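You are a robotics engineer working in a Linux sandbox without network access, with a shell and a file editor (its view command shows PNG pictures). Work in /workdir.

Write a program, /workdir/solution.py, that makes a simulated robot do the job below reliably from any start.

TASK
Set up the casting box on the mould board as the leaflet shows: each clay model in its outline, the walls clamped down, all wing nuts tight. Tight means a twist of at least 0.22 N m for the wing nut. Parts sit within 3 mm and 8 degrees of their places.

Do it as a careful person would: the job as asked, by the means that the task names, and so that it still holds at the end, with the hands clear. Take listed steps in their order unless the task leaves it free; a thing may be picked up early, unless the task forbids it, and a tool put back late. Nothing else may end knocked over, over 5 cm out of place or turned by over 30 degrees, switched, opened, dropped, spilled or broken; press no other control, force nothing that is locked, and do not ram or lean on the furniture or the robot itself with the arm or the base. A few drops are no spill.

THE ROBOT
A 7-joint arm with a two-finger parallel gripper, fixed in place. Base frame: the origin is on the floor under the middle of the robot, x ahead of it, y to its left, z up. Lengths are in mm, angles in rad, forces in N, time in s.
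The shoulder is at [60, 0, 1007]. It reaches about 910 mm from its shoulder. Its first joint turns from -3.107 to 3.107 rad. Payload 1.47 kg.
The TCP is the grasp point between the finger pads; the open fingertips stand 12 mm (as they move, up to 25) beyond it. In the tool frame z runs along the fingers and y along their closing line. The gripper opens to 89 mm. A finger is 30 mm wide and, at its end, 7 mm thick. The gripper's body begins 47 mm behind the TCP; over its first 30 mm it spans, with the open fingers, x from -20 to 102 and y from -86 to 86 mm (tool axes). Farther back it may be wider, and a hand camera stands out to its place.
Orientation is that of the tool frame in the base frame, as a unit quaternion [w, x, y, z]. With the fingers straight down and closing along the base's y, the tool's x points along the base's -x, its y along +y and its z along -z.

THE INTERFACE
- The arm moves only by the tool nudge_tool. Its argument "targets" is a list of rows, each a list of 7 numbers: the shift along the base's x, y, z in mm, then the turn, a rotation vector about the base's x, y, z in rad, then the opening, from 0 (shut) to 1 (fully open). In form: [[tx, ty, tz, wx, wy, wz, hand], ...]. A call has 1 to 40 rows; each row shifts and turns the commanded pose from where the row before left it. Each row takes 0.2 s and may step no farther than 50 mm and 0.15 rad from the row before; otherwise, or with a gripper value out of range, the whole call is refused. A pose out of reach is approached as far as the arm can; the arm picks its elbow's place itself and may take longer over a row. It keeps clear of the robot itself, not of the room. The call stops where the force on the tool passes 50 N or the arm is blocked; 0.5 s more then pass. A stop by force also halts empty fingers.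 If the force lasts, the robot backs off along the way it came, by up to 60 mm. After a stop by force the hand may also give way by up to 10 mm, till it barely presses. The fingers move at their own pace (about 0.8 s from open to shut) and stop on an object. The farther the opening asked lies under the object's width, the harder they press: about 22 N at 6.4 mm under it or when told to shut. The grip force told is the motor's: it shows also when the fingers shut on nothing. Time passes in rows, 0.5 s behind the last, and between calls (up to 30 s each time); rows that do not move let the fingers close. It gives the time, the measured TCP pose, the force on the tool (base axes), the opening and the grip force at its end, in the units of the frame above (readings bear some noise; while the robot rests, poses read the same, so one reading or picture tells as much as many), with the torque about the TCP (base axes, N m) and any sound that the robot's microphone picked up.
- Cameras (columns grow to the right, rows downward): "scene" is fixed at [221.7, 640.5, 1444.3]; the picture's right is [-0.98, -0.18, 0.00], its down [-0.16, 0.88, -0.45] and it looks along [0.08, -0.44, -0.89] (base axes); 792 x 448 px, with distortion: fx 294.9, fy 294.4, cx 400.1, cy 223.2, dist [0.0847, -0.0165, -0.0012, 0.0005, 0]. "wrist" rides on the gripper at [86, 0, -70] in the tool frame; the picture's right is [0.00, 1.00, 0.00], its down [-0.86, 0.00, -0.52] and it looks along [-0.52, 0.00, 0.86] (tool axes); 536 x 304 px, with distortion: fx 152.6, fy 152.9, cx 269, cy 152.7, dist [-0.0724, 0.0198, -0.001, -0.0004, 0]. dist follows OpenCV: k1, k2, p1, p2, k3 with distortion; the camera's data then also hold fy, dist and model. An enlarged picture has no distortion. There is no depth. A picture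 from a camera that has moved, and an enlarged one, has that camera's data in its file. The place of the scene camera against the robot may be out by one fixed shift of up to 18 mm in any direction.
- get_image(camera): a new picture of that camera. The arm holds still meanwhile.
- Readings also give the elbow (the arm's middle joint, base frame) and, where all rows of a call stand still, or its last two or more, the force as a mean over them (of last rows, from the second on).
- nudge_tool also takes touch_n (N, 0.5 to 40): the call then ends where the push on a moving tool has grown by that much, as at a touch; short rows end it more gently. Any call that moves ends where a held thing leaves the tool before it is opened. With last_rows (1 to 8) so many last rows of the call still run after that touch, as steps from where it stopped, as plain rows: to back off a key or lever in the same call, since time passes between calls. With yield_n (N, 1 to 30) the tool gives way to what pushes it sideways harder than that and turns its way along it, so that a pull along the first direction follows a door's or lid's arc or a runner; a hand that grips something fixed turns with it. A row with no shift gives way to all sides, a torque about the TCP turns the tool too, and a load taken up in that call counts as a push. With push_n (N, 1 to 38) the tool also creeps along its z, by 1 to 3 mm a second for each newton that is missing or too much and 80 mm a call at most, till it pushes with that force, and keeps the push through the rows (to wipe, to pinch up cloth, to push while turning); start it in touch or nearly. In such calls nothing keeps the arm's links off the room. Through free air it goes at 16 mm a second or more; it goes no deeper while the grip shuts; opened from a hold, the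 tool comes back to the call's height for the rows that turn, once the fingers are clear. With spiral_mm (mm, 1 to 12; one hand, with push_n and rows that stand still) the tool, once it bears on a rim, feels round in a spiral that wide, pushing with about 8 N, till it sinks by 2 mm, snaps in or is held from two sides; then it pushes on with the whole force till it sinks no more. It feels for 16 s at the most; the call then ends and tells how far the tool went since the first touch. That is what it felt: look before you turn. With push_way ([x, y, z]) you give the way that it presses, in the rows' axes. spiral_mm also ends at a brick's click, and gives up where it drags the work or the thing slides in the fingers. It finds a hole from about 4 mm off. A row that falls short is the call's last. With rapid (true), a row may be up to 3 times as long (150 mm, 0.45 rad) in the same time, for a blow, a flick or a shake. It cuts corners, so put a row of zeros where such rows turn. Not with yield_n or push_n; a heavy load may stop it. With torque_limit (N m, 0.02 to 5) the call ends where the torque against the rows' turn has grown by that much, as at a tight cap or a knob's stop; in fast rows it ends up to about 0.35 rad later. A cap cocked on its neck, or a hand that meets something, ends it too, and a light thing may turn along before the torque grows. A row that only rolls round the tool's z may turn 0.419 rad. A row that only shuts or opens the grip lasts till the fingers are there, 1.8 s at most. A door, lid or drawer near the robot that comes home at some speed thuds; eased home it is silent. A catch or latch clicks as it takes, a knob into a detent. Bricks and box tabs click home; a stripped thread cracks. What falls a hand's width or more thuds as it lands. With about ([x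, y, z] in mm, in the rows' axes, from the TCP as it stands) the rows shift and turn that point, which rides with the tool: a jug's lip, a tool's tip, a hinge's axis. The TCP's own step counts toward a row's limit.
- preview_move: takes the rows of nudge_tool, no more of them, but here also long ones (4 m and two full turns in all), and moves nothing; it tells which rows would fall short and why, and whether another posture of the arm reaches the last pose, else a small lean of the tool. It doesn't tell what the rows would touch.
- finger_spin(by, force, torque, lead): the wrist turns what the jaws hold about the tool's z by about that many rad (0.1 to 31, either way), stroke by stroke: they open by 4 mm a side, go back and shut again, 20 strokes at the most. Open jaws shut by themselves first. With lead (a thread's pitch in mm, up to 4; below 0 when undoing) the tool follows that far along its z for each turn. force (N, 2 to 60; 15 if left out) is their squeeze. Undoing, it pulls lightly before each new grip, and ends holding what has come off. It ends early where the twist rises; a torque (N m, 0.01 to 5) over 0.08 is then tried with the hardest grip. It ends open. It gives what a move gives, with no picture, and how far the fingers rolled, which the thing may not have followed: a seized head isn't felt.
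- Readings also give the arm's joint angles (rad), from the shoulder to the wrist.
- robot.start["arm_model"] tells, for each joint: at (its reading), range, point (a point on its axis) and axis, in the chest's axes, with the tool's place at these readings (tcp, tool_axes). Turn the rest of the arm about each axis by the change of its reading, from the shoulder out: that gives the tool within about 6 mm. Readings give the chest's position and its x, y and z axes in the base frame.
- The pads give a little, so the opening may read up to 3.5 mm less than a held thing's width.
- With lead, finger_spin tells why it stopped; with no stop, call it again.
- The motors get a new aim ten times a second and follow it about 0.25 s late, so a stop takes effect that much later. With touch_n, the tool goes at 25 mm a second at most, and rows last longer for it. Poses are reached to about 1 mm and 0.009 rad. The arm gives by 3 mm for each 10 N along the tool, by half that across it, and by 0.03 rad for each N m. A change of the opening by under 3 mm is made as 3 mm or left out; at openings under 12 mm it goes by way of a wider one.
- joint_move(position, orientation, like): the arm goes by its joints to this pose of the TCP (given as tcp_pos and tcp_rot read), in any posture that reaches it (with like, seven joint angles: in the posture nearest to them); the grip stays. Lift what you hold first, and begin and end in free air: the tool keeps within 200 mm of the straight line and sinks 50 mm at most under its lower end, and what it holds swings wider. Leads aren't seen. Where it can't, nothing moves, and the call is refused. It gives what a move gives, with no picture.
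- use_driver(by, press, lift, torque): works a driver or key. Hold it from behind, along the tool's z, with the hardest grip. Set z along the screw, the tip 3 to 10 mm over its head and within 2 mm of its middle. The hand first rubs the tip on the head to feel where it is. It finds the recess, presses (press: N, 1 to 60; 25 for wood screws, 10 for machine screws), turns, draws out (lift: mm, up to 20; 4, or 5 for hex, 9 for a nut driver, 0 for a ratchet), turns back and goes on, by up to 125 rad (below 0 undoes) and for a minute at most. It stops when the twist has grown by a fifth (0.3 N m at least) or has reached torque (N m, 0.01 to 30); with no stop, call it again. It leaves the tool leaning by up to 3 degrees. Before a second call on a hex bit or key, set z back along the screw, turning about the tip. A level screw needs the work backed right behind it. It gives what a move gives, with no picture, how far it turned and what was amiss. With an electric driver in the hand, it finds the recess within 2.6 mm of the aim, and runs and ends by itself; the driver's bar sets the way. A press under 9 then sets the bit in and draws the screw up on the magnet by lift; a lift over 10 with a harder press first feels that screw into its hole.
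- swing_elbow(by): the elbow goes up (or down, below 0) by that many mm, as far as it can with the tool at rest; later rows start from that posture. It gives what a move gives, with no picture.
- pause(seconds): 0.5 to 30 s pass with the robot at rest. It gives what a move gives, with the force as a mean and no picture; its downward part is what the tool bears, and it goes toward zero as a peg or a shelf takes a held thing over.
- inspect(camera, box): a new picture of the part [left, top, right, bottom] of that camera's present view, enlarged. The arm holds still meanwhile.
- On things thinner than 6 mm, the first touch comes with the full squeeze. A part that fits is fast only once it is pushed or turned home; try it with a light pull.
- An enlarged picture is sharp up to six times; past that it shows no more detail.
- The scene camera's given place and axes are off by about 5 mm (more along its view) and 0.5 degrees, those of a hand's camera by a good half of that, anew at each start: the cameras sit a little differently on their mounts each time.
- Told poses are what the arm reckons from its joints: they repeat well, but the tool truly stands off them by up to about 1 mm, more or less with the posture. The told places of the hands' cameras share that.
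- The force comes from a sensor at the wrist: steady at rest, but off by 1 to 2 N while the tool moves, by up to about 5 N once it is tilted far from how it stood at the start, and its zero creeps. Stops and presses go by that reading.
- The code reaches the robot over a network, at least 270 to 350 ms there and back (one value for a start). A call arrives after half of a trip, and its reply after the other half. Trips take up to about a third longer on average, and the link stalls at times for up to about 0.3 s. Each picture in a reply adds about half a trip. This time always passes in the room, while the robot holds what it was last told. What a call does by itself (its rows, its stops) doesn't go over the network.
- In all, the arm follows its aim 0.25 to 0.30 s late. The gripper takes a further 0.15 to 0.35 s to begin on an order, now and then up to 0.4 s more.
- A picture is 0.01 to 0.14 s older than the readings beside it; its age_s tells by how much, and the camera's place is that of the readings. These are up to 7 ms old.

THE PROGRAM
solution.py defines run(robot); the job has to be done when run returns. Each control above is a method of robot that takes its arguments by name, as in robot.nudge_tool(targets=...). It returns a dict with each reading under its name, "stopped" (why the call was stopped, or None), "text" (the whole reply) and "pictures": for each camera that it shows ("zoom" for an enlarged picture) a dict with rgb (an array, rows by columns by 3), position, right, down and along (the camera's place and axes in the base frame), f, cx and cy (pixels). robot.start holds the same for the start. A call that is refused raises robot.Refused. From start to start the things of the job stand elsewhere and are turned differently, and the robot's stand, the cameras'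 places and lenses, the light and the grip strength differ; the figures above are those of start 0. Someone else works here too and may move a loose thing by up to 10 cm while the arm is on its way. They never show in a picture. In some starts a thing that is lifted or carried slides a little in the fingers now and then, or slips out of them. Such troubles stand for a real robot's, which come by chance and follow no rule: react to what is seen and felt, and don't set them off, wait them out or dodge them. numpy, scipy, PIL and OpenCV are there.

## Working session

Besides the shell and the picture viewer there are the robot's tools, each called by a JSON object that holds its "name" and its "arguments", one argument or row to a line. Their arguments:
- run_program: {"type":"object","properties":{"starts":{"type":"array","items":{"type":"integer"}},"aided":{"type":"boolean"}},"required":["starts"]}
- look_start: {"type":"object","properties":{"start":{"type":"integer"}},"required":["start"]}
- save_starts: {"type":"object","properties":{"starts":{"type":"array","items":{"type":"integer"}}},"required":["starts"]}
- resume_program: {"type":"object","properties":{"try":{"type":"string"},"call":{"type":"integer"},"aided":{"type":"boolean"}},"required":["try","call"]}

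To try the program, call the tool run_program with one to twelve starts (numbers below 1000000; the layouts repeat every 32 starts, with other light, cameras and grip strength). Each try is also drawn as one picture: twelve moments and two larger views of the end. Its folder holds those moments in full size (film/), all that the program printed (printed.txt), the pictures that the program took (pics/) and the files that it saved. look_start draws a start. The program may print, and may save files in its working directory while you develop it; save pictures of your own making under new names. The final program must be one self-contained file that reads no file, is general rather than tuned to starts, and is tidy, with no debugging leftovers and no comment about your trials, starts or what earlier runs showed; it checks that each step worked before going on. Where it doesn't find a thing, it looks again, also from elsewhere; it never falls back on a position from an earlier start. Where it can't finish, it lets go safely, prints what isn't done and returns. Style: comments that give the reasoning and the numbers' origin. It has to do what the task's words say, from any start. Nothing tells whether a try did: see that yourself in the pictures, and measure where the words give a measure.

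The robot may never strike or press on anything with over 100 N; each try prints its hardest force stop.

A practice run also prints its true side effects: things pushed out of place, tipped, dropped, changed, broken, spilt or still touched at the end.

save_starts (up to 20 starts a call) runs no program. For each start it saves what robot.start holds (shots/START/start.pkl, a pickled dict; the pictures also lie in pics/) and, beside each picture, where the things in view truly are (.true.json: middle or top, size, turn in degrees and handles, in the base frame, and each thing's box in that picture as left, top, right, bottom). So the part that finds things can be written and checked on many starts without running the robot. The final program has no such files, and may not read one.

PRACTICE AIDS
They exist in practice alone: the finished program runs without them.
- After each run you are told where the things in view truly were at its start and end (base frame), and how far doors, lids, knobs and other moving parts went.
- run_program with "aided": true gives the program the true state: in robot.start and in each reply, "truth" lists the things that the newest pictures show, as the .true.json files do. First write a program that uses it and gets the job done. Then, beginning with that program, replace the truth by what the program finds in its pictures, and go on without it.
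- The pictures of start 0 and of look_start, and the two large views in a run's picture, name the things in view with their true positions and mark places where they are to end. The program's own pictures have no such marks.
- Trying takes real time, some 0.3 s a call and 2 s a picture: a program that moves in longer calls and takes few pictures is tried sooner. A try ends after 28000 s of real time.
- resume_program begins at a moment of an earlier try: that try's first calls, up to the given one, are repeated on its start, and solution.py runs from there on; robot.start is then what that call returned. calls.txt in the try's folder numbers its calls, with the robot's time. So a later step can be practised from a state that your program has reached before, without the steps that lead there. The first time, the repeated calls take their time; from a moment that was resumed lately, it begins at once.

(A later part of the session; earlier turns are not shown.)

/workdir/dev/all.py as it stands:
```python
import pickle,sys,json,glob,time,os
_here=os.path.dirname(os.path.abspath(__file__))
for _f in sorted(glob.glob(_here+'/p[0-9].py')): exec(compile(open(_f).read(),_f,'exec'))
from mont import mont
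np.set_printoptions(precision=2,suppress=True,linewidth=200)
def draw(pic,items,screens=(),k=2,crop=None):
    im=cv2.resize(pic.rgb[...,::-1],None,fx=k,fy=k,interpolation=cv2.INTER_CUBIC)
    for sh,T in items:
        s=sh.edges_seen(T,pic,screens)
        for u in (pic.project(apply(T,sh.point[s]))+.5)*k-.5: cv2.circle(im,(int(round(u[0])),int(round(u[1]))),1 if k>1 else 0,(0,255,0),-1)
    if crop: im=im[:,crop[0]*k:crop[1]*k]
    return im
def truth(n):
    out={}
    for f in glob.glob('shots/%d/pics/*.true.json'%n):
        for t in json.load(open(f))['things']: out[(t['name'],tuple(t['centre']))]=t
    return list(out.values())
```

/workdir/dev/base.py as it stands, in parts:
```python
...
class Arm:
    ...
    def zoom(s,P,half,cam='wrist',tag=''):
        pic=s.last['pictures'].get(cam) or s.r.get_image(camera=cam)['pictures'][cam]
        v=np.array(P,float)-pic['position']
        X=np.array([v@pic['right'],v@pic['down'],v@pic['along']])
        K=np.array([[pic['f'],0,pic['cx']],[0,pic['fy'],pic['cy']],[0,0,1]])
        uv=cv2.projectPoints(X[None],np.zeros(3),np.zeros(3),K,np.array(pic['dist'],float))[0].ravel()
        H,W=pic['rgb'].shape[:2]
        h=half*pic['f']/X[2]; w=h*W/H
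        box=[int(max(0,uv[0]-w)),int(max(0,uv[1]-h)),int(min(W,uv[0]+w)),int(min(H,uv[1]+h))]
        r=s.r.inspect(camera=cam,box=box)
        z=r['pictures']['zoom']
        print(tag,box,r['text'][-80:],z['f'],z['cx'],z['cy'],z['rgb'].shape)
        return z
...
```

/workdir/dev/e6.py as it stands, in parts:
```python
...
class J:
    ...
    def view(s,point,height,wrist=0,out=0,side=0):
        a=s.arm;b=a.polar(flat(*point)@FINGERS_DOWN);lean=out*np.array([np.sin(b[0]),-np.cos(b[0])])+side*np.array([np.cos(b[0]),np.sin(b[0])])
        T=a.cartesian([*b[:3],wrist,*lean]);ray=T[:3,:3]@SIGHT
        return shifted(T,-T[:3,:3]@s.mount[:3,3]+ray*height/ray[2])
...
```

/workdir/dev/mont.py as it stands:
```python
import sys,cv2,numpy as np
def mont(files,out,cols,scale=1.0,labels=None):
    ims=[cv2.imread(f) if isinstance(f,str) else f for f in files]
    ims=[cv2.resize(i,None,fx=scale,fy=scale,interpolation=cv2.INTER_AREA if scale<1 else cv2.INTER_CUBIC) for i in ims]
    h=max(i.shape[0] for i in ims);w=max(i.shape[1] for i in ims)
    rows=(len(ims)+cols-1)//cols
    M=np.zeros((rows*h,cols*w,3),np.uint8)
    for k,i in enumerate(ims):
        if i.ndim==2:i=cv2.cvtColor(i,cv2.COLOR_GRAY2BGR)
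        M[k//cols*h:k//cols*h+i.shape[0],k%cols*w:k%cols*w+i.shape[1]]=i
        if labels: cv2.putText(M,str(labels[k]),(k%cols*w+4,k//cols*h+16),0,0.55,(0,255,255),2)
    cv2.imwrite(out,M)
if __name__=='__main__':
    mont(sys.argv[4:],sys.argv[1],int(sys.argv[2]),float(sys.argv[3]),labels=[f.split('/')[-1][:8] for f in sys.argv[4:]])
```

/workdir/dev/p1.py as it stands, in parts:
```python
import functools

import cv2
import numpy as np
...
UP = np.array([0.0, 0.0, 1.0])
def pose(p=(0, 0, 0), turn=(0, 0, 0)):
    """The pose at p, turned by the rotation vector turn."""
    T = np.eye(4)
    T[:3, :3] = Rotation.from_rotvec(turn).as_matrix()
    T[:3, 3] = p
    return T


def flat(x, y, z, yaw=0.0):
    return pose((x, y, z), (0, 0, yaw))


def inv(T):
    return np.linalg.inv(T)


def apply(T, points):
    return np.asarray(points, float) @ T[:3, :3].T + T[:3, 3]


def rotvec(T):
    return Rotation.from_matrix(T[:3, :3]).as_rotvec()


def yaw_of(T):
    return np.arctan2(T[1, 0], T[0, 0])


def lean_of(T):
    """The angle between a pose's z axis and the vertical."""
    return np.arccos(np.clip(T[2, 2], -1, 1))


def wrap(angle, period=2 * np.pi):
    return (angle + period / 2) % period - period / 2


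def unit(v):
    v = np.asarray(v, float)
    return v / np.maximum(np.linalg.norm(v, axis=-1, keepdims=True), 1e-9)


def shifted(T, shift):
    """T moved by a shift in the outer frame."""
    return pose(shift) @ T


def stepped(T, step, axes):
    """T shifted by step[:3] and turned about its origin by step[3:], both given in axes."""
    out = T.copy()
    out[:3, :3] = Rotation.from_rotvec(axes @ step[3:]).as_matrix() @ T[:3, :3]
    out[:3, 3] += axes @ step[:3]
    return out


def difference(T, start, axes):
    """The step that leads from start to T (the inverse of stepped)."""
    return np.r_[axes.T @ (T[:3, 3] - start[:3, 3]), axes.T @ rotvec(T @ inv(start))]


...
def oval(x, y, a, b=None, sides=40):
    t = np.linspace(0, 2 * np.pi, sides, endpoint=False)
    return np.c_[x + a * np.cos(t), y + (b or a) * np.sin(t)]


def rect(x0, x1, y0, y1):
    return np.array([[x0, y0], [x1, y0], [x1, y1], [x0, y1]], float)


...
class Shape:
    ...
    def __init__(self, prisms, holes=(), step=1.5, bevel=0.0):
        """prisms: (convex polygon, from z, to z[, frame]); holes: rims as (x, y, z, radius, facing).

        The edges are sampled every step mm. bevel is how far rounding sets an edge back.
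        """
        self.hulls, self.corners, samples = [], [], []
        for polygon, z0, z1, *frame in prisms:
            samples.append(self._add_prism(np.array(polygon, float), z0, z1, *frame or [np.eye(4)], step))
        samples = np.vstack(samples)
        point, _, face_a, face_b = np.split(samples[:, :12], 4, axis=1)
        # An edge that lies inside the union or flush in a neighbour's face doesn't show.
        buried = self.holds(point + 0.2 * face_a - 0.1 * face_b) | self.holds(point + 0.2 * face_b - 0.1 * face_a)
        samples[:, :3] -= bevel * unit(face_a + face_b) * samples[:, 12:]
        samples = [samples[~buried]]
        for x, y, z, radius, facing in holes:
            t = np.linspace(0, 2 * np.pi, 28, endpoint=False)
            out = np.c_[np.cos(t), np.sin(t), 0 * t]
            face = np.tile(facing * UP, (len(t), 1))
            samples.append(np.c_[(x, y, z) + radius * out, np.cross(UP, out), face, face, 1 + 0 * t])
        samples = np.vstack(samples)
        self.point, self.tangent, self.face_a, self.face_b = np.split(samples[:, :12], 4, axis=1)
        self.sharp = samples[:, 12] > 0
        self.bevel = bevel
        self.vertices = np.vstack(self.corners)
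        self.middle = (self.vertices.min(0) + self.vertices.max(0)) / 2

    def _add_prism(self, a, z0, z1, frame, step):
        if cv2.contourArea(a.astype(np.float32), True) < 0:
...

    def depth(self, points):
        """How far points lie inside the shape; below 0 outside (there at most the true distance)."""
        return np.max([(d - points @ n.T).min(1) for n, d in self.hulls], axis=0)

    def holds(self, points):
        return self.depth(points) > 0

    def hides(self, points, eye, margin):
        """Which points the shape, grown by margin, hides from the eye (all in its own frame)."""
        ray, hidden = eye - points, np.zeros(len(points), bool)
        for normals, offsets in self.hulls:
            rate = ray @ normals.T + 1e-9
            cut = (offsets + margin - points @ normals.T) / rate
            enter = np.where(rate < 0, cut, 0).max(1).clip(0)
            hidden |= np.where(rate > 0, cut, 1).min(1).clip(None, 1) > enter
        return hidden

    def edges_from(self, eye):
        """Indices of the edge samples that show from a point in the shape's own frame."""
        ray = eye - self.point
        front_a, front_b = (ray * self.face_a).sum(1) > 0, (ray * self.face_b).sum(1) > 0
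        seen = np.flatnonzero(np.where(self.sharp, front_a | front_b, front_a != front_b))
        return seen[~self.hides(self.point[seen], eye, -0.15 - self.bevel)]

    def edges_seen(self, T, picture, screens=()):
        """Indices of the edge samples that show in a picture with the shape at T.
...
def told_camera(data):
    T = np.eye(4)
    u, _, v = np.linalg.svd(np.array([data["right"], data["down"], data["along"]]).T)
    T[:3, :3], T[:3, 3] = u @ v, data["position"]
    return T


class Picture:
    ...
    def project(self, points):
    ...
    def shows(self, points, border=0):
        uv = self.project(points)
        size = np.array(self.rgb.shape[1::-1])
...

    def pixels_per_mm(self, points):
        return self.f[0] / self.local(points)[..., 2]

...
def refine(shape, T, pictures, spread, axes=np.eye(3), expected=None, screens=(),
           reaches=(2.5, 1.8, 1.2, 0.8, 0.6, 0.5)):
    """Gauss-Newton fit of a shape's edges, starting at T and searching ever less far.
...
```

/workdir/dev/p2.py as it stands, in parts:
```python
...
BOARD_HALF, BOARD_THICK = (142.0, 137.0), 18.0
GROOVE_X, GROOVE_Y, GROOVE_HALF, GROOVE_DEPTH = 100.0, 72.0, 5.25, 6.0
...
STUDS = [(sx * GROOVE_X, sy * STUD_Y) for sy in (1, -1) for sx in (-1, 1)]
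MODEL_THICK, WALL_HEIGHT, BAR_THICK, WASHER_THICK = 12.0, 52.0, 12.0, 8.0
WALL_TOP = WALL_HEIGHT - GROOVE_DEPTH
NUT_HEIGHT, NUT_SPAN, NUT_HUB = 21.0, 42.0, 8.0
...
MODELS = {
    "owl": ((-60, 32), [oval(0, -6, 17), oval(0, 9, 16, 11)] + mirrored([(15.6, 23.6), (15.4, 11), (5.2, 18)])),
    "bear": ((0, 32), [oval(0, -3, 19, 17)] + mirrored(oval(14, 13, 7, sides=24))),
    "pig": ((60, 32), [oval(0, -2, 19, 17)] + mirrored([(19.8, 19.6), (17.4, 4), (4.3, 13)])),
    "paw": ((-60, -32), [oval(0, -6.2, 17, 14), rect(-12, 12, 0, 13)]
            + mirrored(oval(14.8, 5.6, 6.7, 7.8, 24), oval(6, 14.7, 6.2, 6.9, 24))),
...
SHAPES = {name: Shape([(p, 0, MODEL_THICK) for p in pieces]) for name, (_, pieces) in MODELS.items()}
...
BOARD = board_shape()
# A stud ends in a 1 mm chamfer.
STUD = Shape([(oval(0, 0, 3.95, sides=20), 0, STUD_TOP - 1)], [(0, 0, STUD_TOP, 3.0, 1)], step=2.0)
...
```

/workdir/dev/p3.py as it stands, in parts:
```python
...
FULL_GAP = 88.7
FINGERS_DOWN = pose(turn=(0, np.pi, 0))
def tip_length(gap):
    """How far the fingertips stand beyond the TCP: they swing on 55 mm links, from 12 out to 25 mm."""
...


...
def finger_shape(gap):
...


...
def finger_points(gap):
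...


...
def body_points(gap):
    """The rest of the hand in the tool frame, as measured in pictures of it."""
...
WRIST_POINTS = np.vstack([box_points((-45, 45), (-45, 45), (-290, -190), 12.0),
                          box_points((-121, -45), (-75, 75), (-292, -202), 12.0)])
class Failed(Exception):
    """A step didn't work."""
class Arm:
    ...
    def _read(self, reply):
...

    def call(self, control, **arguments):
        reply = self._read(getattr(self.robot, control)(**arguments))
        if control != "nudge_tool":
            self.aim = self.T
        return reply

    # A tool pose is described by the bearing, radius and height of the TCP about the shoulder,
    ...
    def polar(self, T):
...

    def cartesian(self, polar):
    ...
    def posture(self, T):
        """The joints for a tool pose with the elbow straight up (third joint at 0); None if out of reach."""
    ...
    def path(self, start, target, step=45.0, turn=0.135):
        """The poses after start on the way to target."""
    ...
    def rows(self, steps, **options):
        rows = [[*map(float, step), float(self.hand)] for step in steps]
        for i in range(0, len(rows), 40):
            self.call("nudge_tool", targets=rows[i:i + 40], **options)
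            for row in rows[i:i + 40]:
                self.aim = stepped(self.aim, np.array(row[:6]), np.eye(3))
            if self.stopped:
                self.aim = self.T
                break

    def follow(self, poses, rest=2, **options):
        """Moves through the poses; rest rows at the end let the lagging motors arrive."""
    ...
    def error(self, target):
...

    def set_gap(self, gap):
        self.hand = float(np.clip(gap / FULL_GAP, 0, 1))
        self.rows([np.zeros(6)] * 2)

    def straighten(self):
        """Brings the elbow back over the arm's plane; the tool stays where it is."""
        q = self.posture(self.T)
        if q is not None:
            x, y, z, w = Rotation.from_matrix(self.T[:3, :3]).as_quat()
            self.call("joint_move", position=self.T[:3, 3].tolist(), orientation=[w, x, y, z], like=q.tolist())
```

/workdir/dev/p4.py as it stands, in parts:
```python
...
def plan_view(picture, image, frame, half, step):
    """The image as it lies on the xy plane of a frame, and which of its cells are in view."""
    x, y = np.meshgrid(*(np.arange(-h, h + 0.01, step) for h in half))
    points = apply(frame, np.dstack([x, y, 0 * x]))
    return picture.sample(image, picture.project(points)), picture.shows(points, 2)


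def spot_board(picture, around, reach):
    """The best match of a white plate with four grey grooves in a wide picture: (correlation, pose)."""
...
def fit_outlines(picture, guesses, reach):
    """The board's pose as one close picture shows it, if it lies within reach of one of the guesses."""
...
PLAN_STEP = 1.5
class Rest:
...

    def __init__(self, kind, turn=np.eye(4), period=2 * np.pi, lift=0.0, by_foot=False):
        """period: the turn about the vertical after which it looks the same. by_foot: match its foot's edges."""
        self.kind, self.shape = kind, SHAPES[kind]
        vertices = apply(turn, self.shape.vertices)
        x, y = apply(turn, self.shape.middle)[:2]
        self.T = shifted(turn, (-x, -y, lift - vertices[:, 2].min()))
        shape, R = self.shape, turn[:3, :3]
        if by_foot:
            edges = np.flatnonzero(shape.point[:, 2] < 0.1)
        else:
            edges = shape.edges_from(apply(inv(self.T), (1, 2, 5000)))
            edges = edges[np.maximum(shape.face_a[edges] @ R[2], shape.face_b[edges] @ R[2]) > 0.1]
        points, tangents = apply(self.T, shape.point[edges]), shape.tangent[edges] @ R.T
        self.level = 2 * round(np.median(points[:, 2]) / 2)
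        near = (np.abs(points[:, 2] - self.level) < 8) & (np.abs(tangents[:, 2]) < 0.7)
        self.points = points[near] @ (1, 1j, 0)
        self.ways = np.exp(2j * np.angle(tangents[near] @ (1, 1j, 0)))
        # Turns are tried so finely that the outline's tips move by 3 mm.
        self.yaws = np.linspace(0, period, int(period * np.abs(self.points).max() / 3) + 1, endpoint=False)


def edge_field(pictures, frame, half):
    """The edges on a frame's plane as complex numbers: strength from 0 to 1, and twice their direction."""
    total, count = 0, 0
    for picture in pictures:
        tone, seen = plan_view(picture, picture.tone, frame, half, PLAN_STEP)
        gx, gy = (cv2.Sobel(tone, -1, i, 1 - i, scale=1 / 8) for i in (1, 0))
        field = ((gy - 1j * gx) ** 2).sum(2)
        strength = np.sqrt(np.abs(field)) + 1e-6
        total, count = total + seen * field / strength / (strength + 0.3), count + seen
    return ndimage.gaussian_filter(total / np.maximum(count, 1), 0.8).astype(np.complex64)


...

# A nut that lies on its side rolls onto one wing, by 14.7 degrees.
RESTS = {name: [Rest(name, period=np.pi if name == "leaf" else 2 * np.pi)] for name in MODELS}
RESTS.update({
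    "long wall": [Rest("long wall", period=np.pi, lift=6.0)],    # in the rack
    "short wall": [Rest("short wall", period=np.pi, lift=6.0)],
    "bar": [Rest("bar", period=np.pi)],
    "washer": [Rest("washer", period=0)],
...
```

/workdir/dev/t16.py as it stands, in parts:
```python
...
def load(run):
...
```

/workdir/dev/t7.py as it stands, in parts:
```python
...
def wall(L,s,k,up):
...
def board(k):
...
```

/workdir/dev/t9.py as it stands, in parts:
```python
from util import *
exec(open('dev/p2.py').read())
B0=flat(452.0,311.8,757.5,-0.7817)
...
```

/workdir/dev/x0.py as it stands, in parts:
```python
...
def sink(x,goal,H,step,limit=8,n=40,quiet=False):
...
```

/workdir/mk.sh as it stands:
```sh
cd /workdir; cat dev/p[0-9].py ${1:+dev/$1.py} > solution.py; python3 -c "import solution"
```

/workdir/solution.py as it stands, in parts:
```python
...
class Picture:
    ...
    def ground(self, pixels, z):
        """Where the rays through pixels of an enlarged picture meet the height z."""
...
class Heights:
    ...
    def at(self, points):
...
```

```bash
cd /workdir && python3 - <<'E'
import re
def sub(f,a,b,n=1):
    s=open(f).read();assert s.count(a)>=1,(f,a);open(f,'w').write(s.replace(a,b) if n==0 else s.replace(a,b,n))
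# p1: bounding sphere, share
sub('dev/p1.py',"""        self.middle = (self.vertices.min(0) + self.vertices.max(0)) / 2
""","""        self.middle = (self.vertices.min(0) + self.vertices.max(0)) / 2
        self.radius = np.linalg.norm(self.vertices - self.middle, axis=1).max()
""")
sub('dev/p1.py',"""        ray, hidden = eye - points, np.zeros(len(points), bool)
        for normals""","""        ray, hidden = eye - points, np.zeros(len(points), bool)
        if (np.linalg.norm(np.cross(unit(ray), self.middle - eye), axis=1) > self.radius + 2).all():
            return hidden
        for normals""")
sub('dev/p1.py',"""    def depth(self, points):
        \"\"\"How far points lie inside the shape; below 0 outside (there at most the true distance).\"\"\"
        return np.max([(d - points @ n.T).min(1) for n, d in self.hulls], axis=0)

    def holds(self, points):
        return self.depth(points) > 0
""","""    def holds(self, points):
        return np.any([(points @ normals.T < offsets).all(1) for normals, offsets in self.hulls], axis=0)

    def box(self, T, margin):
        \"\"\"The corners of a box round the shape at T.\"\"\"
        sides = zip(self.vertices.min(0) - margin, self.vertices.max(0) + margin)
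        return apply(T, list(itertools.product(*sides)))
""")
sub('dev/p1.py',"import functools\n","import functools\nimport itertools\n")
s=open('dev/p4.py').read()
i=s.index('def edge_field');j=s.index('# A nut that lies on its side')
s=s[:i]+'''def shadow(things, eye, frame, half):
    """The cells of a plan view that things cover as seen from the eye, with a rim of 2 mm."""
    mask = np.zeros([int(2 * h / PLAN_STEP) + 1 for h in half[::-1]], np.uint8)
    eye = apply(inv(frame), eye)
    for shape, T in things:
        for corners in shape.corners:
            corners = apply(inv(frame) @ T, corners)
            if corners[:, 2].max() > -7:    # what lies deeper is background
                flattened = eye[:2] + (corners - eye)[:, :2] * eye[2] / (eye[2] - corners[:, 2:]).clip(20)
                hull = cv2.convexHull(np.round((flattened + half) / PLAN_STEP).astype(np.int32))
                cv2.fillConvexPoly(mask, hull, 1)
    return cv2.dilate(mask, np.ones((3, 3), np.uint8)) > 0


def edge_field(pictures, frame, half, known):
    """The edges on a frame's plane as complex numbers: strength from 0 to 1, and twice their direction."""
    total, weights = 0, 1e-9
    for picture in pictures:
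        tone, scale = plan_view(picture, picture.tone, frame, half, PLAN_STEP)
        gx, gy = (cv2.Sobel(tone, -1, i, 1 - i, scale=1 / 8) for i in (1, 0))
        field = ((gy - 1j * gx) ** 2).sum(2)
        strength = np.sqrt(np.abs(field)) + 1e-6
        # Where pictures overlap, the one with the finest pixels counts most.
        weight = scale ** 4 * ~shadow(picture.screens + known, picture.eye, frame, half)
        total, weights = total + weight * field / strength / (strength + 0.3), weights + weight
    return ndimage.gaussian_filter(total / weights, 0.8).astype(np.complex64)


class Search:
    """Looks for shapes on the plane of a frame, within half (x, y) of its origin, beside the known things."""

    def __init__(self, pictures, frame, half, known):
        self.pictures, self.frame, self.half, self.known = pictures, frame, np.array(half, float), known
        self.spectra = {}

    def matches(self, rest, keep):
        """The poses at which the outline matches best, with their scores."""
        if rest.level not in self.spectra:
            field = edge_field(self.pictures, self.frame @ flat(0, 0, rest.level), self.half, self.known)
            self.spectra[rest.level] = fft.fft2(field, [fft.next_fast_len(n) for n in field.shape])
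        spectrum = self.spectra[rest.level]
        best, best_yaw = np.zeros(spectrum.shape, np.float32), np.zeros(spectrum.shape, np.float32)
        for yaw in rest.yaws:
            cells = np.round(-rest.points * np.exp(1j * yaw) / PLAN_STEP)
            template = np.zeros_like(spectrum)
            np.add.at(template, (cells.imag.astype(int) % best.shape[0], cells.real.astype(int) % best.shape[1]),
                      np.conj(rest.ways * np.exp(2j * yaw)) / len(cells))
            score = fft.ifft2(fft.fft2(template) * spectrum).real
            best_yaw[score > best] = yaw
            best = np.maximum(best, score)
        found = []
        for _ in range(keep):
            _, score, _, (x, y) = cv2.minMaxLoc(best)
            place = flat(*(PLAN_STEP * np.array((x, y)) - self.half), 0, best_yaw[y, x])
            found.append((score, self.frame @ place @ rest.T))
            cv2.circle(best, (x, y), int(max(8, np.abs(rest.points).max() / 4) / PLAN_STEP), 0, -1)
        return [(score, T) for score, T in found if score > 0.08]

    def find(self, kind, keep, tilt=0.003):
        """Fits of the best matches of a kind of thing; tilt is how far it may be off level."""
        shape, fits = SHAPES[kind], []
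        for rest in RESTS[kind]:
            for score, T in self.matches(rest, keep):
                picture = max(self.pictures, key=lambda p: len(shape.edges_seen(T, p, self.known)) ** 2
                              * p.pixels_per_mm(T[:3, 3]))
                fit = refine(shape, T, [picture], (5, 5, 0.3 + 20 * tilt, tilt, tilt, 0.2), screens=self.known,
                             reaches=(3.5, 2.5, 1.8, 1.2, 0.8, 0.6))
                # A thing of which less than half is in view can't be told from a look-alike.
                fit.support *= min(1, 2 * fit.count / len(shape.edges_from(apply(inv(fit.T), picture.eye))))
                fit.score = score
                fits.append(fit)
        return fits


'''+s[j:]
s=s.replace('''    """The image as it lies on the xy plane of a frame, and which of its cells are in view."""''','''    """The image as it lies on the xy plane of a frame, and its pixels per mm there (0 out of view)."""''')
s=s.replace("picture.project(points)), picture.shows(points, 2)","picture.project(points)), picture.shows(points, 2) * picture.pixels_per_mm(points)")
open('dev/p4.py','w').write(s)
sub('dev/p2.py','''# A stud ends in''','''PEGS = Shape([(oval(*place, 13, sides=12), 0, 11) for place, _ in MODELS.values()], step=20)
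RACK = Shape([(rect(-57, 57, -88, 88), 0, 17)], step=50)
# A stud ends in''')
E
cat > dev/p5.py <<'E'


# ---------------------------------------------------------------------------
# What stands on the table, and how the hand can take it.
# ---------------------------------------------------------------------------
# As an obstacle the leaflet is a stair, so that the hand may work close to its foot.
LEAFLET_STAIR = Shape([(rect(-210, 210, 126 * z / 269 - 97, 97), 0, z + 27) for z in range(0, 269, 27)], step=200)
ROBOT_COLUMN = Shape([(oval(0, 0, 80, sides=12), 0, 400)], step=200)


class Thing:
    def __init__(self, kind, T):
        self.kind, self.shape, self.T = kind, SHAPES[kind], T
        self.bulk = LEAFLET_STAIR if kind == "leaflet" else self.shape
        self.long = self.shape.radius > 60
        self.placed = False
        self.bad_grasps = []

    @property
    def centre(self):
        return apply(self.T, self.shape.middle)

    @property
    def foot(self):
        return apply(self.T, self.shape.vertices)[:, 2].min()


class Heights:
    """The highest top within a margin of each square millimetre of the table."""
    HALF = 1000

    def __init__(self, things, floor, margin):
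        self.corner = floor[:2] - self.HALF
        self.map = np.full((2 * self.HALF,) * 2, floor[2], np.float32)
        prisms = [apply(T, corners) for shape, T in things for corners in shape.corners]
        for corners in sorted(prisms, key=lambda c: c[:, 2].max()):
            hull = np.round(16 * cv2.convexHull((corners[:, :2] - self.corner).astype(np.float32))).astype(np.int32)
            top = float(max(floor[2], corners[:, 2].max()))
            cv2.fillConvexPoly(self.map, hull, top, shift=4)
            cv2.polylines(self.map, [hull], True, top, int(2 * margin), shift=4)

    def room(self, points):
        """How far the points could sink."""
        x, y = np.round(points[:, :2] - self.corner).astype(int).clip(0, 2 * self.HALF - 1).T
        return (points[:, 2] - self.map[y, x]).min()


class Bench:
    def __init__(self, board, shoulder):
        self.board, self.things, self.rack = board, [], []
        self.table = board[2, 3] - BOARD_THICK
        self.floor = np.r_[shoulder[:2], self.table]
        self.fixtures = [(BOARD, board)] + [(STUD, board @ flat(x, y, 0)) for x, y in STUDS]
        # The table is known to be there wherever things have stood on it, and between those places.
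        self.ground = BOARD.box(board, 0)[:, :2]

    def add(self, thing):
        self.things.append(thing)
        self.ground = np.vstack([self.ground, apply(thing.T, thing.shape.vertices)[:, :2]])

    def on_table(self, points, margin):
        hull = cv2.convexHull(self.ground.astype(np.float32))
        return all(cv2.pointPolygonTest(hull, (float(x), float(y)), True) > margin for x, y, _ in points)

    def loose(self, kind=None):
        return [t for t in self.things if not t.placed and t.kind in KIT and kind in (None, t.kind)]

    def screens(self, without=None):
        return self.fixtures + [(t.shape, t.T) for t in self.things if t is not without]

    def heights(self, margin, without=None):
        others = self.rack + [(PEGS, self.board), (ROBOT_COLUMN, flat(*self.floor))]
        things = [(t.bulk, t.T) for t in self.things if t is not without]
        return Heights(self.fixtures + others + things, self.floor, margin)


def closing_lines(thing):
    """Where level jaws meet the thing at two points straight across from each other, so that it won't turn.

    Gives frames under the middle of those points, with y along the closing line, and the widths.
    """
    points = apply(thing.T, thing.shape.point)
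    for turn in np.radians(np.arange(0, 360, 5)):
        frame = flat(*thing.centre[:2], thing.foot, yaw_of(thing.T) + turn)
        x, y, _ = apply(inv(frame), points).T
        a, b = np.meshgrid(x[y > y.max() - 0.25], x[y < y.min() + 0.25])
        # Of the pairs that face each other within 5 degrees, the one nearest the thing's middle.
        middles = (a + b)[np.abs(a - b) < 0.09 * np.ptp(y)] / 2
        if len(middles) and np.ptp(y) < (26 if thing.long else 50):
            yield frame @ flat(middles[np.abs(middles).argmin()], (y.max() + y.min()) / 2, 0), np.ptp(y)


class Grasp:
    def __init__(self, thing, line, width, offset=0.0, lean=(0.0, 0.0), play=7.0):
        """offset: of the fingers along their width. lean: about tool x and y. play: of each open finger."""
        self.width, self.gap = width, width + 2 * play
        T = line @ FINGERS_DOWN @ pose(turn=(*lean, 0)) @ pose((offset, 0, -tip_length(width)))
        self.fingers = np.vstack([finger_points(round(width)), finger_points(round(self.gap))])
        self.T = shifted(T, UP * (line[2, 3] + tip_height(thing) - apply(T, self.fingers)[:, 2].min()))
        self.hold = inv(self.T) @ thing.T    # the thing's pose in the tool frame
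        # Narrow grips through the thing's middle, with the middle of the pads, hold best.
        astray = np.linalg.norm(line[:2, 3] - thing.centre[:2])
        self.cost = width / 20 + astray / 4 + abs(offset) / thing.shape.radius * 2 + (7 - play) / 4
        self.cost += 5 * sum(abs(wrap(yaw_of(self.T) - yaw, np.pi)) < 0.3 for yaw in thing.bad_grasps)


def tip_height(thing):
    """How far over a thing's foot the fingertips end."""
    if thing.kind == "nut":
        return 5.0 if upright(thing) else 0.6    # a lying nut's lower wing is only 4 mm high
    if "wall" in thing.kind:
        return 30.0    # above the rack's ribs
    return 1.2 if thing.kind == "washer" else 2.0


def upright(thing):
    return lean_of(thing.T) < 0.5


def placing_grasps(thing):
    """Upright grasps from which the thing can go straight to its place."""
    # Long things are held a little toward the camera's end, which brings a slot or hole into its view.
    offsets = {"long wall": [15], "short wall": [15], "bar": [25], "nut": [0]}.get(thing.kind, [0, 5, -5, 10, -10])
    return [Grasp(thing, line, width, offset, play=play) for line, width in closing_lines(thing)
            for offset in offsets for play in (7, 4) if thing.kind != "nut" or width > NUT_SPAN - 0.5]


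def tipping_grasps(nut):
    """Grasps across a lying nut's wing ends, with the fingers' edge 8 mm from its foot and the camera beyond."""
    x, y, _ = axis = nut.T[:3, 2]
    line = flat(*(nut.T[:3, 3] + 15.5 * axis)[:2], nut.foot, np.arctan2(-y, -x))
    return [Grasp(nut, line, NUT_SPAN - 0.5, 8.5, play=play) for play in (7, 4)]


def fetching_grasps(thing, along, across):
    """Any grasps that lean by these angles about the closing line and across it."""
    grasps = []
    for line, width in closing_lines(thing):
        for lean in {(a * across, b * along) for a in (1, -1) for b in (1, -1)}:
            # A leaning finger reaches down with one corner only, so the thing is taken 3 mm from that.
            offsets = [0, 40, -40] if thing.long else [13 * np.sign(lean[1])] if along else [0, 6, -6, 12, -12]
            grasps += [Grasp(thing, line, width, offset, lean, play) for offset in offsets for play in (6, 3.5)]
    return grasps
E
cat >> dev/p2.py <<'E'

# The places of the parts in the board frame, in the leaflet's order.
KIT = {name: [flat(*place, 0)] for name, (place, _) in MODELS.items()}
KIT.update({
    "long wall": [flat(0, side * GROOVE_Y, -GROOVE_DEPTH) for side in (1, -1)],
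    "short wall": [flat(side * GROOVE_X, 0, -GROOVE_DEPTH, np.pi / 2) for side in (1, -1)],
    "bar": [flat(side * GROOVE_X, 0, WALL_TOP, np.pi / 2) for side in (1, -1)],
    "washer": [flat(x, y, WALL_TOP + BAR_THICK) for x, y in STUDS],
    "nut": [flat(x, y, WALL_TOP + BAR_THICK + WASHER_THICK) for x, y in STUDS],
})
E
python3 - <<'E'
import sys;sys.path.insert(0,'/workdir/dev')
from all import *
# sign check of the low corner
for b in (.5,-.5):
    T=FINGERS_DOWN@pose(turn=(0,b,0));print(b,'z of tool x',T[2,0])
import pickle
class R: start=pickle.load(open('/workdir/shots/0/start.pkl','rb'))
a=Arm(R)
t=time.time()
for i in range(20): a.posture(a.cartesian([.5,500,800,1,0,0]))
print((time.time()-t)/20)
print(a.limits)
E
```

```text
0.5 z of tool x 0.4794255386042029
-0.5 z of tool x -0.4794255386042031
0.0009075522422790528
[[-3.05  3.05]
 [-2.02  2.06]
 [-3.05  3.05]
 [-0.05  3.16]
 [-3.05  3.05]
 [-1.66  3.11]
 [-3.05  3.05]]
```

```bash
cd /workdir && python3 - <<'E'
def sub(f,a,b):
    s=open(f).read();assert s.count(a)==1,(f,a,s.count(a));open(f,'w').write(s.replace(a,b))
sub('dev/p4.py','''period=2 * np.pi, lift=0.0, by_foot''','''period=2 * np.pi, by_foot''')
sub('dev/p4.py','''(-x, -y, lift - vertices''','''(-x, -y, -vertices''')
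sub('dev/p4.py','''period=np.pi, lift=6.0)],    # in the rack''','''period=np.pi)],''')
sub('dev/p4.py','''period=np.pi, lift=6.0)],''','''period=np.pi)],''')
sub('dev/p3.py','''    def call(self, control, **arguments):
        reply = self._read(getattr(self.robot, control)(**arguments))
        if control != "nudge_tool":
            self.aim = self.T
        return reply
''','''    def call(self, control, **arguments):
        return self._read(getattr(self.robot, control)(**arguments))
''')
sub('dev/p3.py','''            for row in rows[i:i + 40]:
                self.aim = stepped(self.aim, np.array(row[:6]), np.eye(3))
            if self.stopped:
                self.aim = self.T
                break
''','''            if self.stopped or "push_n" in options:
                self.aim = self.T
                break
            for row in rows[i:i + 40]:
                self.aim = stepped(self.aim, np.array(row[:6]), np.eye(3))
''')
sub('dev/p3.py','''like=q.tolist())
''','''like=q.tolist())
            self.aim = self.T
''')
sub('dev/p3.py','''    def set_gap(self''','''    def settle(self):
        """At rest in free air the tool is where it was told to go, give or take 0.5 mm: this keeps aim true."""
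        self.aim = stepped(self.aim, 0.3 * difference(self.T, self.aim, np.eye(3)), np.eye(3))

    def set_gap(self''')
E
cat > dev/p6.py <<'E'


# ---------------------------------------------------------------------------
# Looking and moving among the things.
# ---------------------------------------------------------------------------
# The camera's line to what it is aimed at, in the tool frame: nearly along the fingers and well clear of them.
SIGHT = np.array([-0.17, 0, 1])
WRIST_LIMIT = 2.75    # the joint ends at 3.05 and drifts by up to 0.3 against this angle


class Worker:
    def __init__(self, robot):
        self.arm = Arm(robot)
        self.pictures = robot.start["pictures"]
        self.mount = inv(self.arm.T) @ told_camera(self.pictures["wrist"])
        self.correction = np.eye(4)
        self.ceiling = self.pictures["scene"]["position"][2] - 60    # the scene camera hangs over the table
        self.bench = None
        self.held = self.hold = self.width = None    # the thing in the jaws, its pose there, its width

    def hand_points(self, T, gap):
        wrist = apply(flat(0, 0, 0, -self.arm.polar(T)[3]), WRIST_POINTS)
        return apply(T, np.vstack([body_points(round(gap)), wrist]))

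    def moving_points(self, T):
        """Points all over the hand, with the tool at T, and over what it holds."""
        points = [self.hand_points(T, self.arm.gap), apply(T, finger_points(round(self.arm.gap))[::3])]
        return np.vstack(points + ([apply(T @ self.hold, self.held.shape.point)] if self.held else []))

    def reaches(self, T):
        """Whether the arm gets to T with its wrist bent (a straight wrist may flip) and under the ceiling."""
        q = self.arm.posture(T)
        return (q is not None and q[5] > 0.3 and abs(self.arm.polar(T)[3]) < WRIST_LIMIT + 0.1
                and self.hand_points(T, 0)[:, 2].max() < self.ceiling)

    def routes(self, start, target):
        """Up, across and down: level with the higher end first, and drawn in toward the robot if need be."""
        def over(T, z):
            poses = (shifted(T, UP * rise) for rise in np.arange(z - T[2, 3], 0, -15))
            return next(filter(self.reaches, poses), T)

        ends = [self.arm.polar(T) for T in (start, target)]
        low, high = sorted(end[2] for end in ends)
        for z in [*np.arange(high, self.ceiling - 200, 15), *np.arange(high - 20, low, -20)]:
            first, last = over(start, z), over(target, z)
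            for radius in (np.inf, 620, 500, 380):
                if radius == np.inf or radius < max(end[1] for end in ends):
                    middle = [self.arm.cartesian([end[0], min(end[1], radius), z, *end[3:]]) for end in ends]
                    corners = [start, first, *middle, last, target]
                    yield [(a, b) for a, b in zip(corners, corners[1:]) if not np.allclose(a, b, atol=1e-3)]

    def travel(self, target):
        """Goes to target by a way that keeps 12 mm beside and 10 mm above everything."""
        arm, heights = self.arm, self.bench.heights(12, self.held)

        def lift(T):    # straight up from a free pose is free
            return any(np.allclose(T[:2], end[:2], atol=1e-3) and T[2, 3] > end[2, 3] - 0.1
                       for end in (arm.aim, target))

        for legs in self.routes(arm.aim, target):
            poses = [T for a, b in legs for T in arm.path(a, b, 14, 0.06) if not lift(T)]
            if all(heights.room(self.moving_points(T)) > 10 for T in poses) and all(map(self.reaches, poses[::4])):
                # The motors lag, so a row of rest keeps them from cutting a corner.
                arm.follow([T for a, b in legs for T in arm.path(a, b) + [b]], rest=1)
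                return self.arrive(target)
        raise Failed("no free way for the hand")

    def move(self, target, step=20.0):
        self.arm.move(target, step)
        self.arrive(target)

    def rise(self, height):
        self.move(shifted(self.arm.aim, UP * height), 15)

    def arrive(self, target):
        arm, stopped = self.arm, self.arm.stopped
        self.check_grip()
        distance, angle = arm.error(target)
        if stopped or distance > 5 or angle > 0.04:
            arm.aim = arm.T
            raise Failed(f"the arm didn't arrive: {stopped or 'it fell short'}")
        arm.settle()

    def lower(self, target, step, touch):
        """Goes straight down to target's height or until it touches; gives how far above that it ended."""
        arm, start = self.arm, self.arm.aim
        arm.move(shifted(start, UP * (target[2, 3] - start[2, 3])), step, touch_n=touch)
        if arm.stopped:    # a touch leaves the commanded pose on the line that it came down
            arm.aim = shifted(start, UP * (arm.T[2, 3] - start[2, 3]))
        self.check_grip()
        return arm.T[2, 3] - target[2, 3]

    def check_grip(self):
        if self.held:
            self.held.T = self.arm.T @ self.hold
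            if self.arm.stopped and "force" not in self.arm.stopped:
                self.arm.set_gap(0)    # gives empty fingers the time to shut
            if self.arm.gap < self.width - 6:
                lost, self.held = self.held, None
                raise Failed(f"the {lost.kind} slipped out of the fingers")

    def look(self, points):
        """An enlarged picture from the hand camera that holds these points."""
        arm, camera = self.arm, self.arm.T @ self.mount
        lens = Picture({**self.pictures["wrist"], **dict(zip(("right", "down", "along", "position"), camera[:3].T))},
                       self.correction)
        size = np.array(lens.rgb.shape[1::-1])
        pixels = lens.project(points).clip(0, size)
        half = size / 2 * np.clip(((np.ptp(pixels, axis=0) + 4) / size).max(), 1 / 6, 1)
        middle = np.clip((pixels.min(0) + pixels.max(0)) / 2, half, size - half)
        reply = arm.call("inspect", camera="wrist", box=[round(v) for v in (*(middle - half), *(middle + half))])
        # The fingers are drawn 1 mm wide of their places, lest they hide the edges that they touch.
        return Picture(reply["pictures"]["zoom"], self.correction, [(finger_shape(round(arm.gap + 2)), arm.T)])

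    def tool_pose(self, point, wrist, out=0.0, side=0.0):
        """The pose with the TCP at a point, leaning outward and sideways by these angles."""
        bearing, radius, z, *_ = self.arm.polar(flat(*point) @ FINGERS_DOWN)
        c, s = np.cos(bearing), np.sin(bearing)
        return self.arm.cartesian([bearing, radius, z, wrist, out * s + side * c, side * s - out * c])

    def view_pose(self, point, height, wrist, out=0.0, side=0.0):
        """The tool pose from which the camera looks at a point from that height above it."""
        T = self.tool_pose(point, wrist, out, side)
        ray = T[:3, :3] @ SIGHT
        return shifted(T, ray * height / ray[2] - T[:3, :3] @ self.mount[:3, 3])

    def go_to_view(self, point, height, wrist=0.0, out=0.0):
        """Travels to the free view of a point that is most like the one asked for."""
        heights = self.bench.heights(14)
        options = itertools.product((1, 0.87, 1.25, 1.5), (wrist, 0, 1.2, -1.2, 2.3, -2.3), np.arange(0, 0.9, 0.12))
        for scale, turn, lean in sorted(options, key=lambda o: abs(o[0] - 1) + abs(o[1] - wrist) / 2 + abs(o[2] - out)):
            T = self.view_pose(point, height * scale, turn, lean)
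            if heights.room(self.moving_points(T)) > 15 and self.reaches(T):
                self.travel(T)
                # Each move lets the elbow drift sideways a little, which eats up reach.
                if abs(self.arm.joints[2]) > 0.3 and heights.room(self.moving_points(T)) > 40:
                    self.arm.straighten()
                return
        raise Failed("no free place for the camera")
E
cat > dev/p7.py <<'E'


# ---------------------------------------------------------------------------
# Knowing where things are.
# ---------------------------------------------------------------------------
RACK_FLOOR = 6.0    # the walls stand that far above the table
# The table is surveyed in tiles of 430 x 340 mm round the board; the second set lies across the first's seams.
TILE_HALF = (215, 170)
TILES = ([(0, 250), (-400, 250), (-400, -60), (0, -60), (400, -60), (400, 250)],
         [(500, 100), (250, -100), (250, 150), (200, 300), (-200, 300), (-250, 100), (-250, -100), (-520, 100)])
# Large things are identified first, so that parts of them aren't taken for small ones.
SURVEY_ORDER = (["leaflet"], ["tub"], ["long wall"], ["short wall"], ["bar"], list(MODELS), ["nut"], ["washer"])


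def least_support(kind):
    """The share of its edges that a thing must show: edges between like faces and in shadow are lost."""
    return 0.65 if kind in (*MODELS, "washer", "nut") else 0.45


class Finder(Worker):
    def find_board(self):
        """Finds the board, and from several views of it the hand camera's true place."""
        arm = self.arm
        arm.set_gap(FULL_GAP)
        score, board = max((spot_board(Picture(data), arm.shoulder, 800) for data in self.pictures.values()),
                           key=lambda found: found[0])
        for bearing in (0.3, 1.0, -0.4, 1.7):
            if score > 0.6:
                self.bench = Bench(board, arm.shoulder)
                self.go_to_view(board[:3, 3], 260, out=0.12)
                guesses = [board @ flat(0, 0, z, yaw + half) for z in range(-24, 25, 12)
                           for yaw in np.radians(range(-4, 5, 2)) for half in (0, np.pi)]
                picture = self.look(PEGS.box(board, 50))
                fit = fit_outlines(picture, guesses, 36)
                if fit.support > 0.7:
                    return self.calibrate(picture, fit.T)
            # The arm may hide the board: look again, with both cameras, with the arm elsewhere.
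            arm.move(arm.cartesian([bearing, 380, self.ceiling - 295, 0, 0, 0]))
            views = [Picture(arm.call("get_image", camera=name)["pictures"][name]) for name in self.pictures]
            score, board = max((spot_board(view, arm.shoulder, 800) for view in views), key=lambda found: found[0])
        raise Failed("the mould board wasn't found")

    def calibrate(self, picture, board):
        pictures, boards = [picture], [board]
        board = flat(*board[:3, 3], yaw_of(board))
        self.bench = Bench(board, self.arm.shoulder)
        sideways = unit(np.cross(UP, board[:3, 3] - self.arm.shoulder))
        # Turning the wrist shows the camera's offset, leaning its height, and going sideways its roll.
        for shift, wrist, out, side in ((0, 2.3, 0, 0), (0, 1.1, 0, 0.3), (140, 0, 0.1, 0), (0, 0, 0.4, 0),
                                        (-140, 0, 0.1, 0), (0, -1.1, 0, -0.3), (0, -2.3, 0, 0), (0, 0, -0.15, 0)):
            T = self.view_pose(board[:3, 3] + shift * sideways, 215, wrist, out, side)
            if self.reaches(T):
                self.travel(T)
                picture = self.look(PEGS.box(board, 22))
                fit = fit_outlines(picture, [shifted(board, UP * z) for z in (-5, 0, 5)], 15)
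                if fit.support > 0.7:
                    pictures.append(picture)
                    boards.append(fit.T)
        self.correction, board, scatter = calibrate(pictures, boards)
        if len(pictures) < 4 or scatter > 0.8:
            raise Failed("the views of the board don't agree")
        self.bench = Bench(board, self.arm.shoulder)

    def missing(self):
        wanted = {"leaflet": 1, "tub": 1, **{kind: len(places) for kind, places in KIT.items()}}
        kinds = [thing.kind for thing in self.bench.things]
        return [kind for kind, count in wanted.items() for _ in range(count - kinds.count(kind))]

    def levels(self, kind, everywhere):
        """The heights at which a kind of thing is looked for: where it starts, or wherever it may end up."""
        table, board = self.bench.table, self.bench.board[2, 3]
        start = table + RACK_FLOOR * ("wall" in kind)
        if not everywhere or kind not in KIT:
            return [start]
        return list(dict.fromkeys([start, table, board, board + MODEL_THICK, board + KIT[kind][0][2, 3]]))

    def identify(self, pictures, frame, half, kinds, keep, everywhere, without=None):
        """Things of these kinds that the pictures show beside the known ones, the clearest first."""
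        bench, found = self.bench, []
        for level in self.levels(kinds[0], everywhere):
            search = Search(pictures, shifted(frame, UP * (level - frame[2, 3])), half, bench.screens(without))
            raised = level > bench.table + RACK_FLOOR
            for kind in kinds:
                for fit in search.find(kind, keep, 0.05 if raised else 0.003):
                    thing = Thing(kind, fit.T)
                    on_board = (np.abs(apply(inv(bench.board), thing.centre)[:2]) < BOARD_HALF).all()
                    if fit.support > least_support(kind) and on_board == raised:
                        # Of two fits that find all their edges, the one with the stronger edges is meant.
                        found.append((fit.support + fit.score / 2, thing))
        return [thing for _, thing in sorted(found, key=lambda f: -f[0])]

    def survey(self, tiles, everywhere=False):
        """Looks the table over for whatever isn't on the bench's list."""
        bench, pictures = self.bench, []
        for x, y in tiles:
            tile = bench.board @ flat(x, y, -BOARD_THICK)
            self.go_to_view(tile[:3, 3], 300, out=0.36)
            pictures.append(self.look(apply(tile, np.c_[rect(-1, 1, -1, 1) * TILE_HALF, np.zeros(4)])))
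        for group in SURVEY_ORDER:
            missing = [kind for kind in self.missing() if kind in group]
            if missing:
                keep = 4 + 2 * missing.count(missing[0])
                for thing in self.identify(pictures, bench.board @ flat(0, 130, 0), (660, 375), sorted(set(missing)),
                                           keep, everywhere):
                    if thing.kind in self.missing() and self.fits_in(thing):
                        bench.add(thing)
        walls = [thing for thing in bench.loose() if "wall" in thing.kind]
        if walls and not bench.rack:
            x, y, _ = np.mean([wall.centre for wall in walls], axis=0)
            bench.rack = [(RACK, flat(x, y, bench.table, yaw_of(walls[0].T)))]

    def fits_in(self, thing):
        """Whether a newly found thing has its place to itself."""
        if thing.kind == "leaflet" and apply(inv(self.bench.board), thing.centre)[1] < BOARD_HALF[1]:
            return False    # it stands behind the board, to be read; in front a table's corner looks the same
        inner = apply(thing.T, thing.shape.middle + 0.8 * (thing.shape.point - thing.shape.middle))
        return not any(other.shape.holds(apply(inv(other.T), inner)).any() for other in self.bench.things)

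    def locate(self, thing):
        """Brings a thing's pose up to date by a close look; if it has gone, by wider looks and from other sides."""
        bench = self.bench
        wrist = wrap(self.arm.polar(thing.T @ FINGERS_DOWN)[3] + np.pi / 2, np.pi) if thing.long else 0.0
        close, reach = (210, 20) if thing.long else (150, 25)
        for height, turn, margin in ((close, wrist, reach), (260, 0, 130), (260, 1.5, 160), (260, -1.5, 160)):
            place = flat(*thing.centre[:2], bench.table)
            on_table = thing.foot < bench.table + RACK_FLOOR + 2
            self.go_to_view(thing.centre if on_table else place[:3, 3] + UP * BOARD_THICK, height, turn)
            picture = self.look(thing.shape.box(thing.T if on_table else shifted(thing.T, -UP * 30), margin))
            for everywhere in (False, True):
                found = self.identify([picture], place, [thing.shape.radius + margin] * 2, [thing.kind], 3,
                                      everywhere, thing)
                if found:
                    moved = np.linalg.norm(found[0].centre - thing.centre)
                    thing.T = found[0].T
                    return margin == reach or moved < 3 or self.locate(thing)
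        return False

    def find(self, kind, near):
        """A loose thing of this kind, freshly located."""
        bench = self.bench
        for tiles in (None, *TILES):
            if tiles:
                self.survey(tiles, everywhere=True)
            for thing in sorted(bench.loose(kind),
                                key=lambda t: np.linalg.norm(t.centre - near) + 500 * len(t.bad_grasps)):
                if self.locate(thing):
                    return thing
                bench.things.remove(thing)
        raise Failed(f"no {kind} is to be found")
E
cat > dev/e7.py <<'E'
import pickle
np.set_printoptions(precision=2,suppress=True,linewidth=200)
def run(robot):
    w=Finder(robot);shots=[];look=w.look
    def spy(p):
        pic=look(p);shots.append(dict(rgb=pic.rgb,f=pic.f,centre=pic.centre,told=pic.told,T=w.arm.T,gap=w.arm.gap,q=w.arm.joints));return pic
    w.look=spy
    w.find_board();B=w.bench.board;print(len(shots),'cal',w.correction[:3,3],np.degrees(rotvec(w.correction)),B[:3,3],np.degrees(yaw_of(B)));n=len(shots)
    w.survey(TILES[0]);print(w.missing())
    for t in w.bench.things:print(t.kind,t.centre,round(np.degrees(yaw_of(t.T)),1),end='; ')
    pickle.dump(dict(shots=shots,n=n,c=w.correction,B=B,things=[(t.kind,t.T) for t in w.bench.things]),open('shots.pkl','wb'))
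E
sh mk.sh e7
```

```text
(no output)
```

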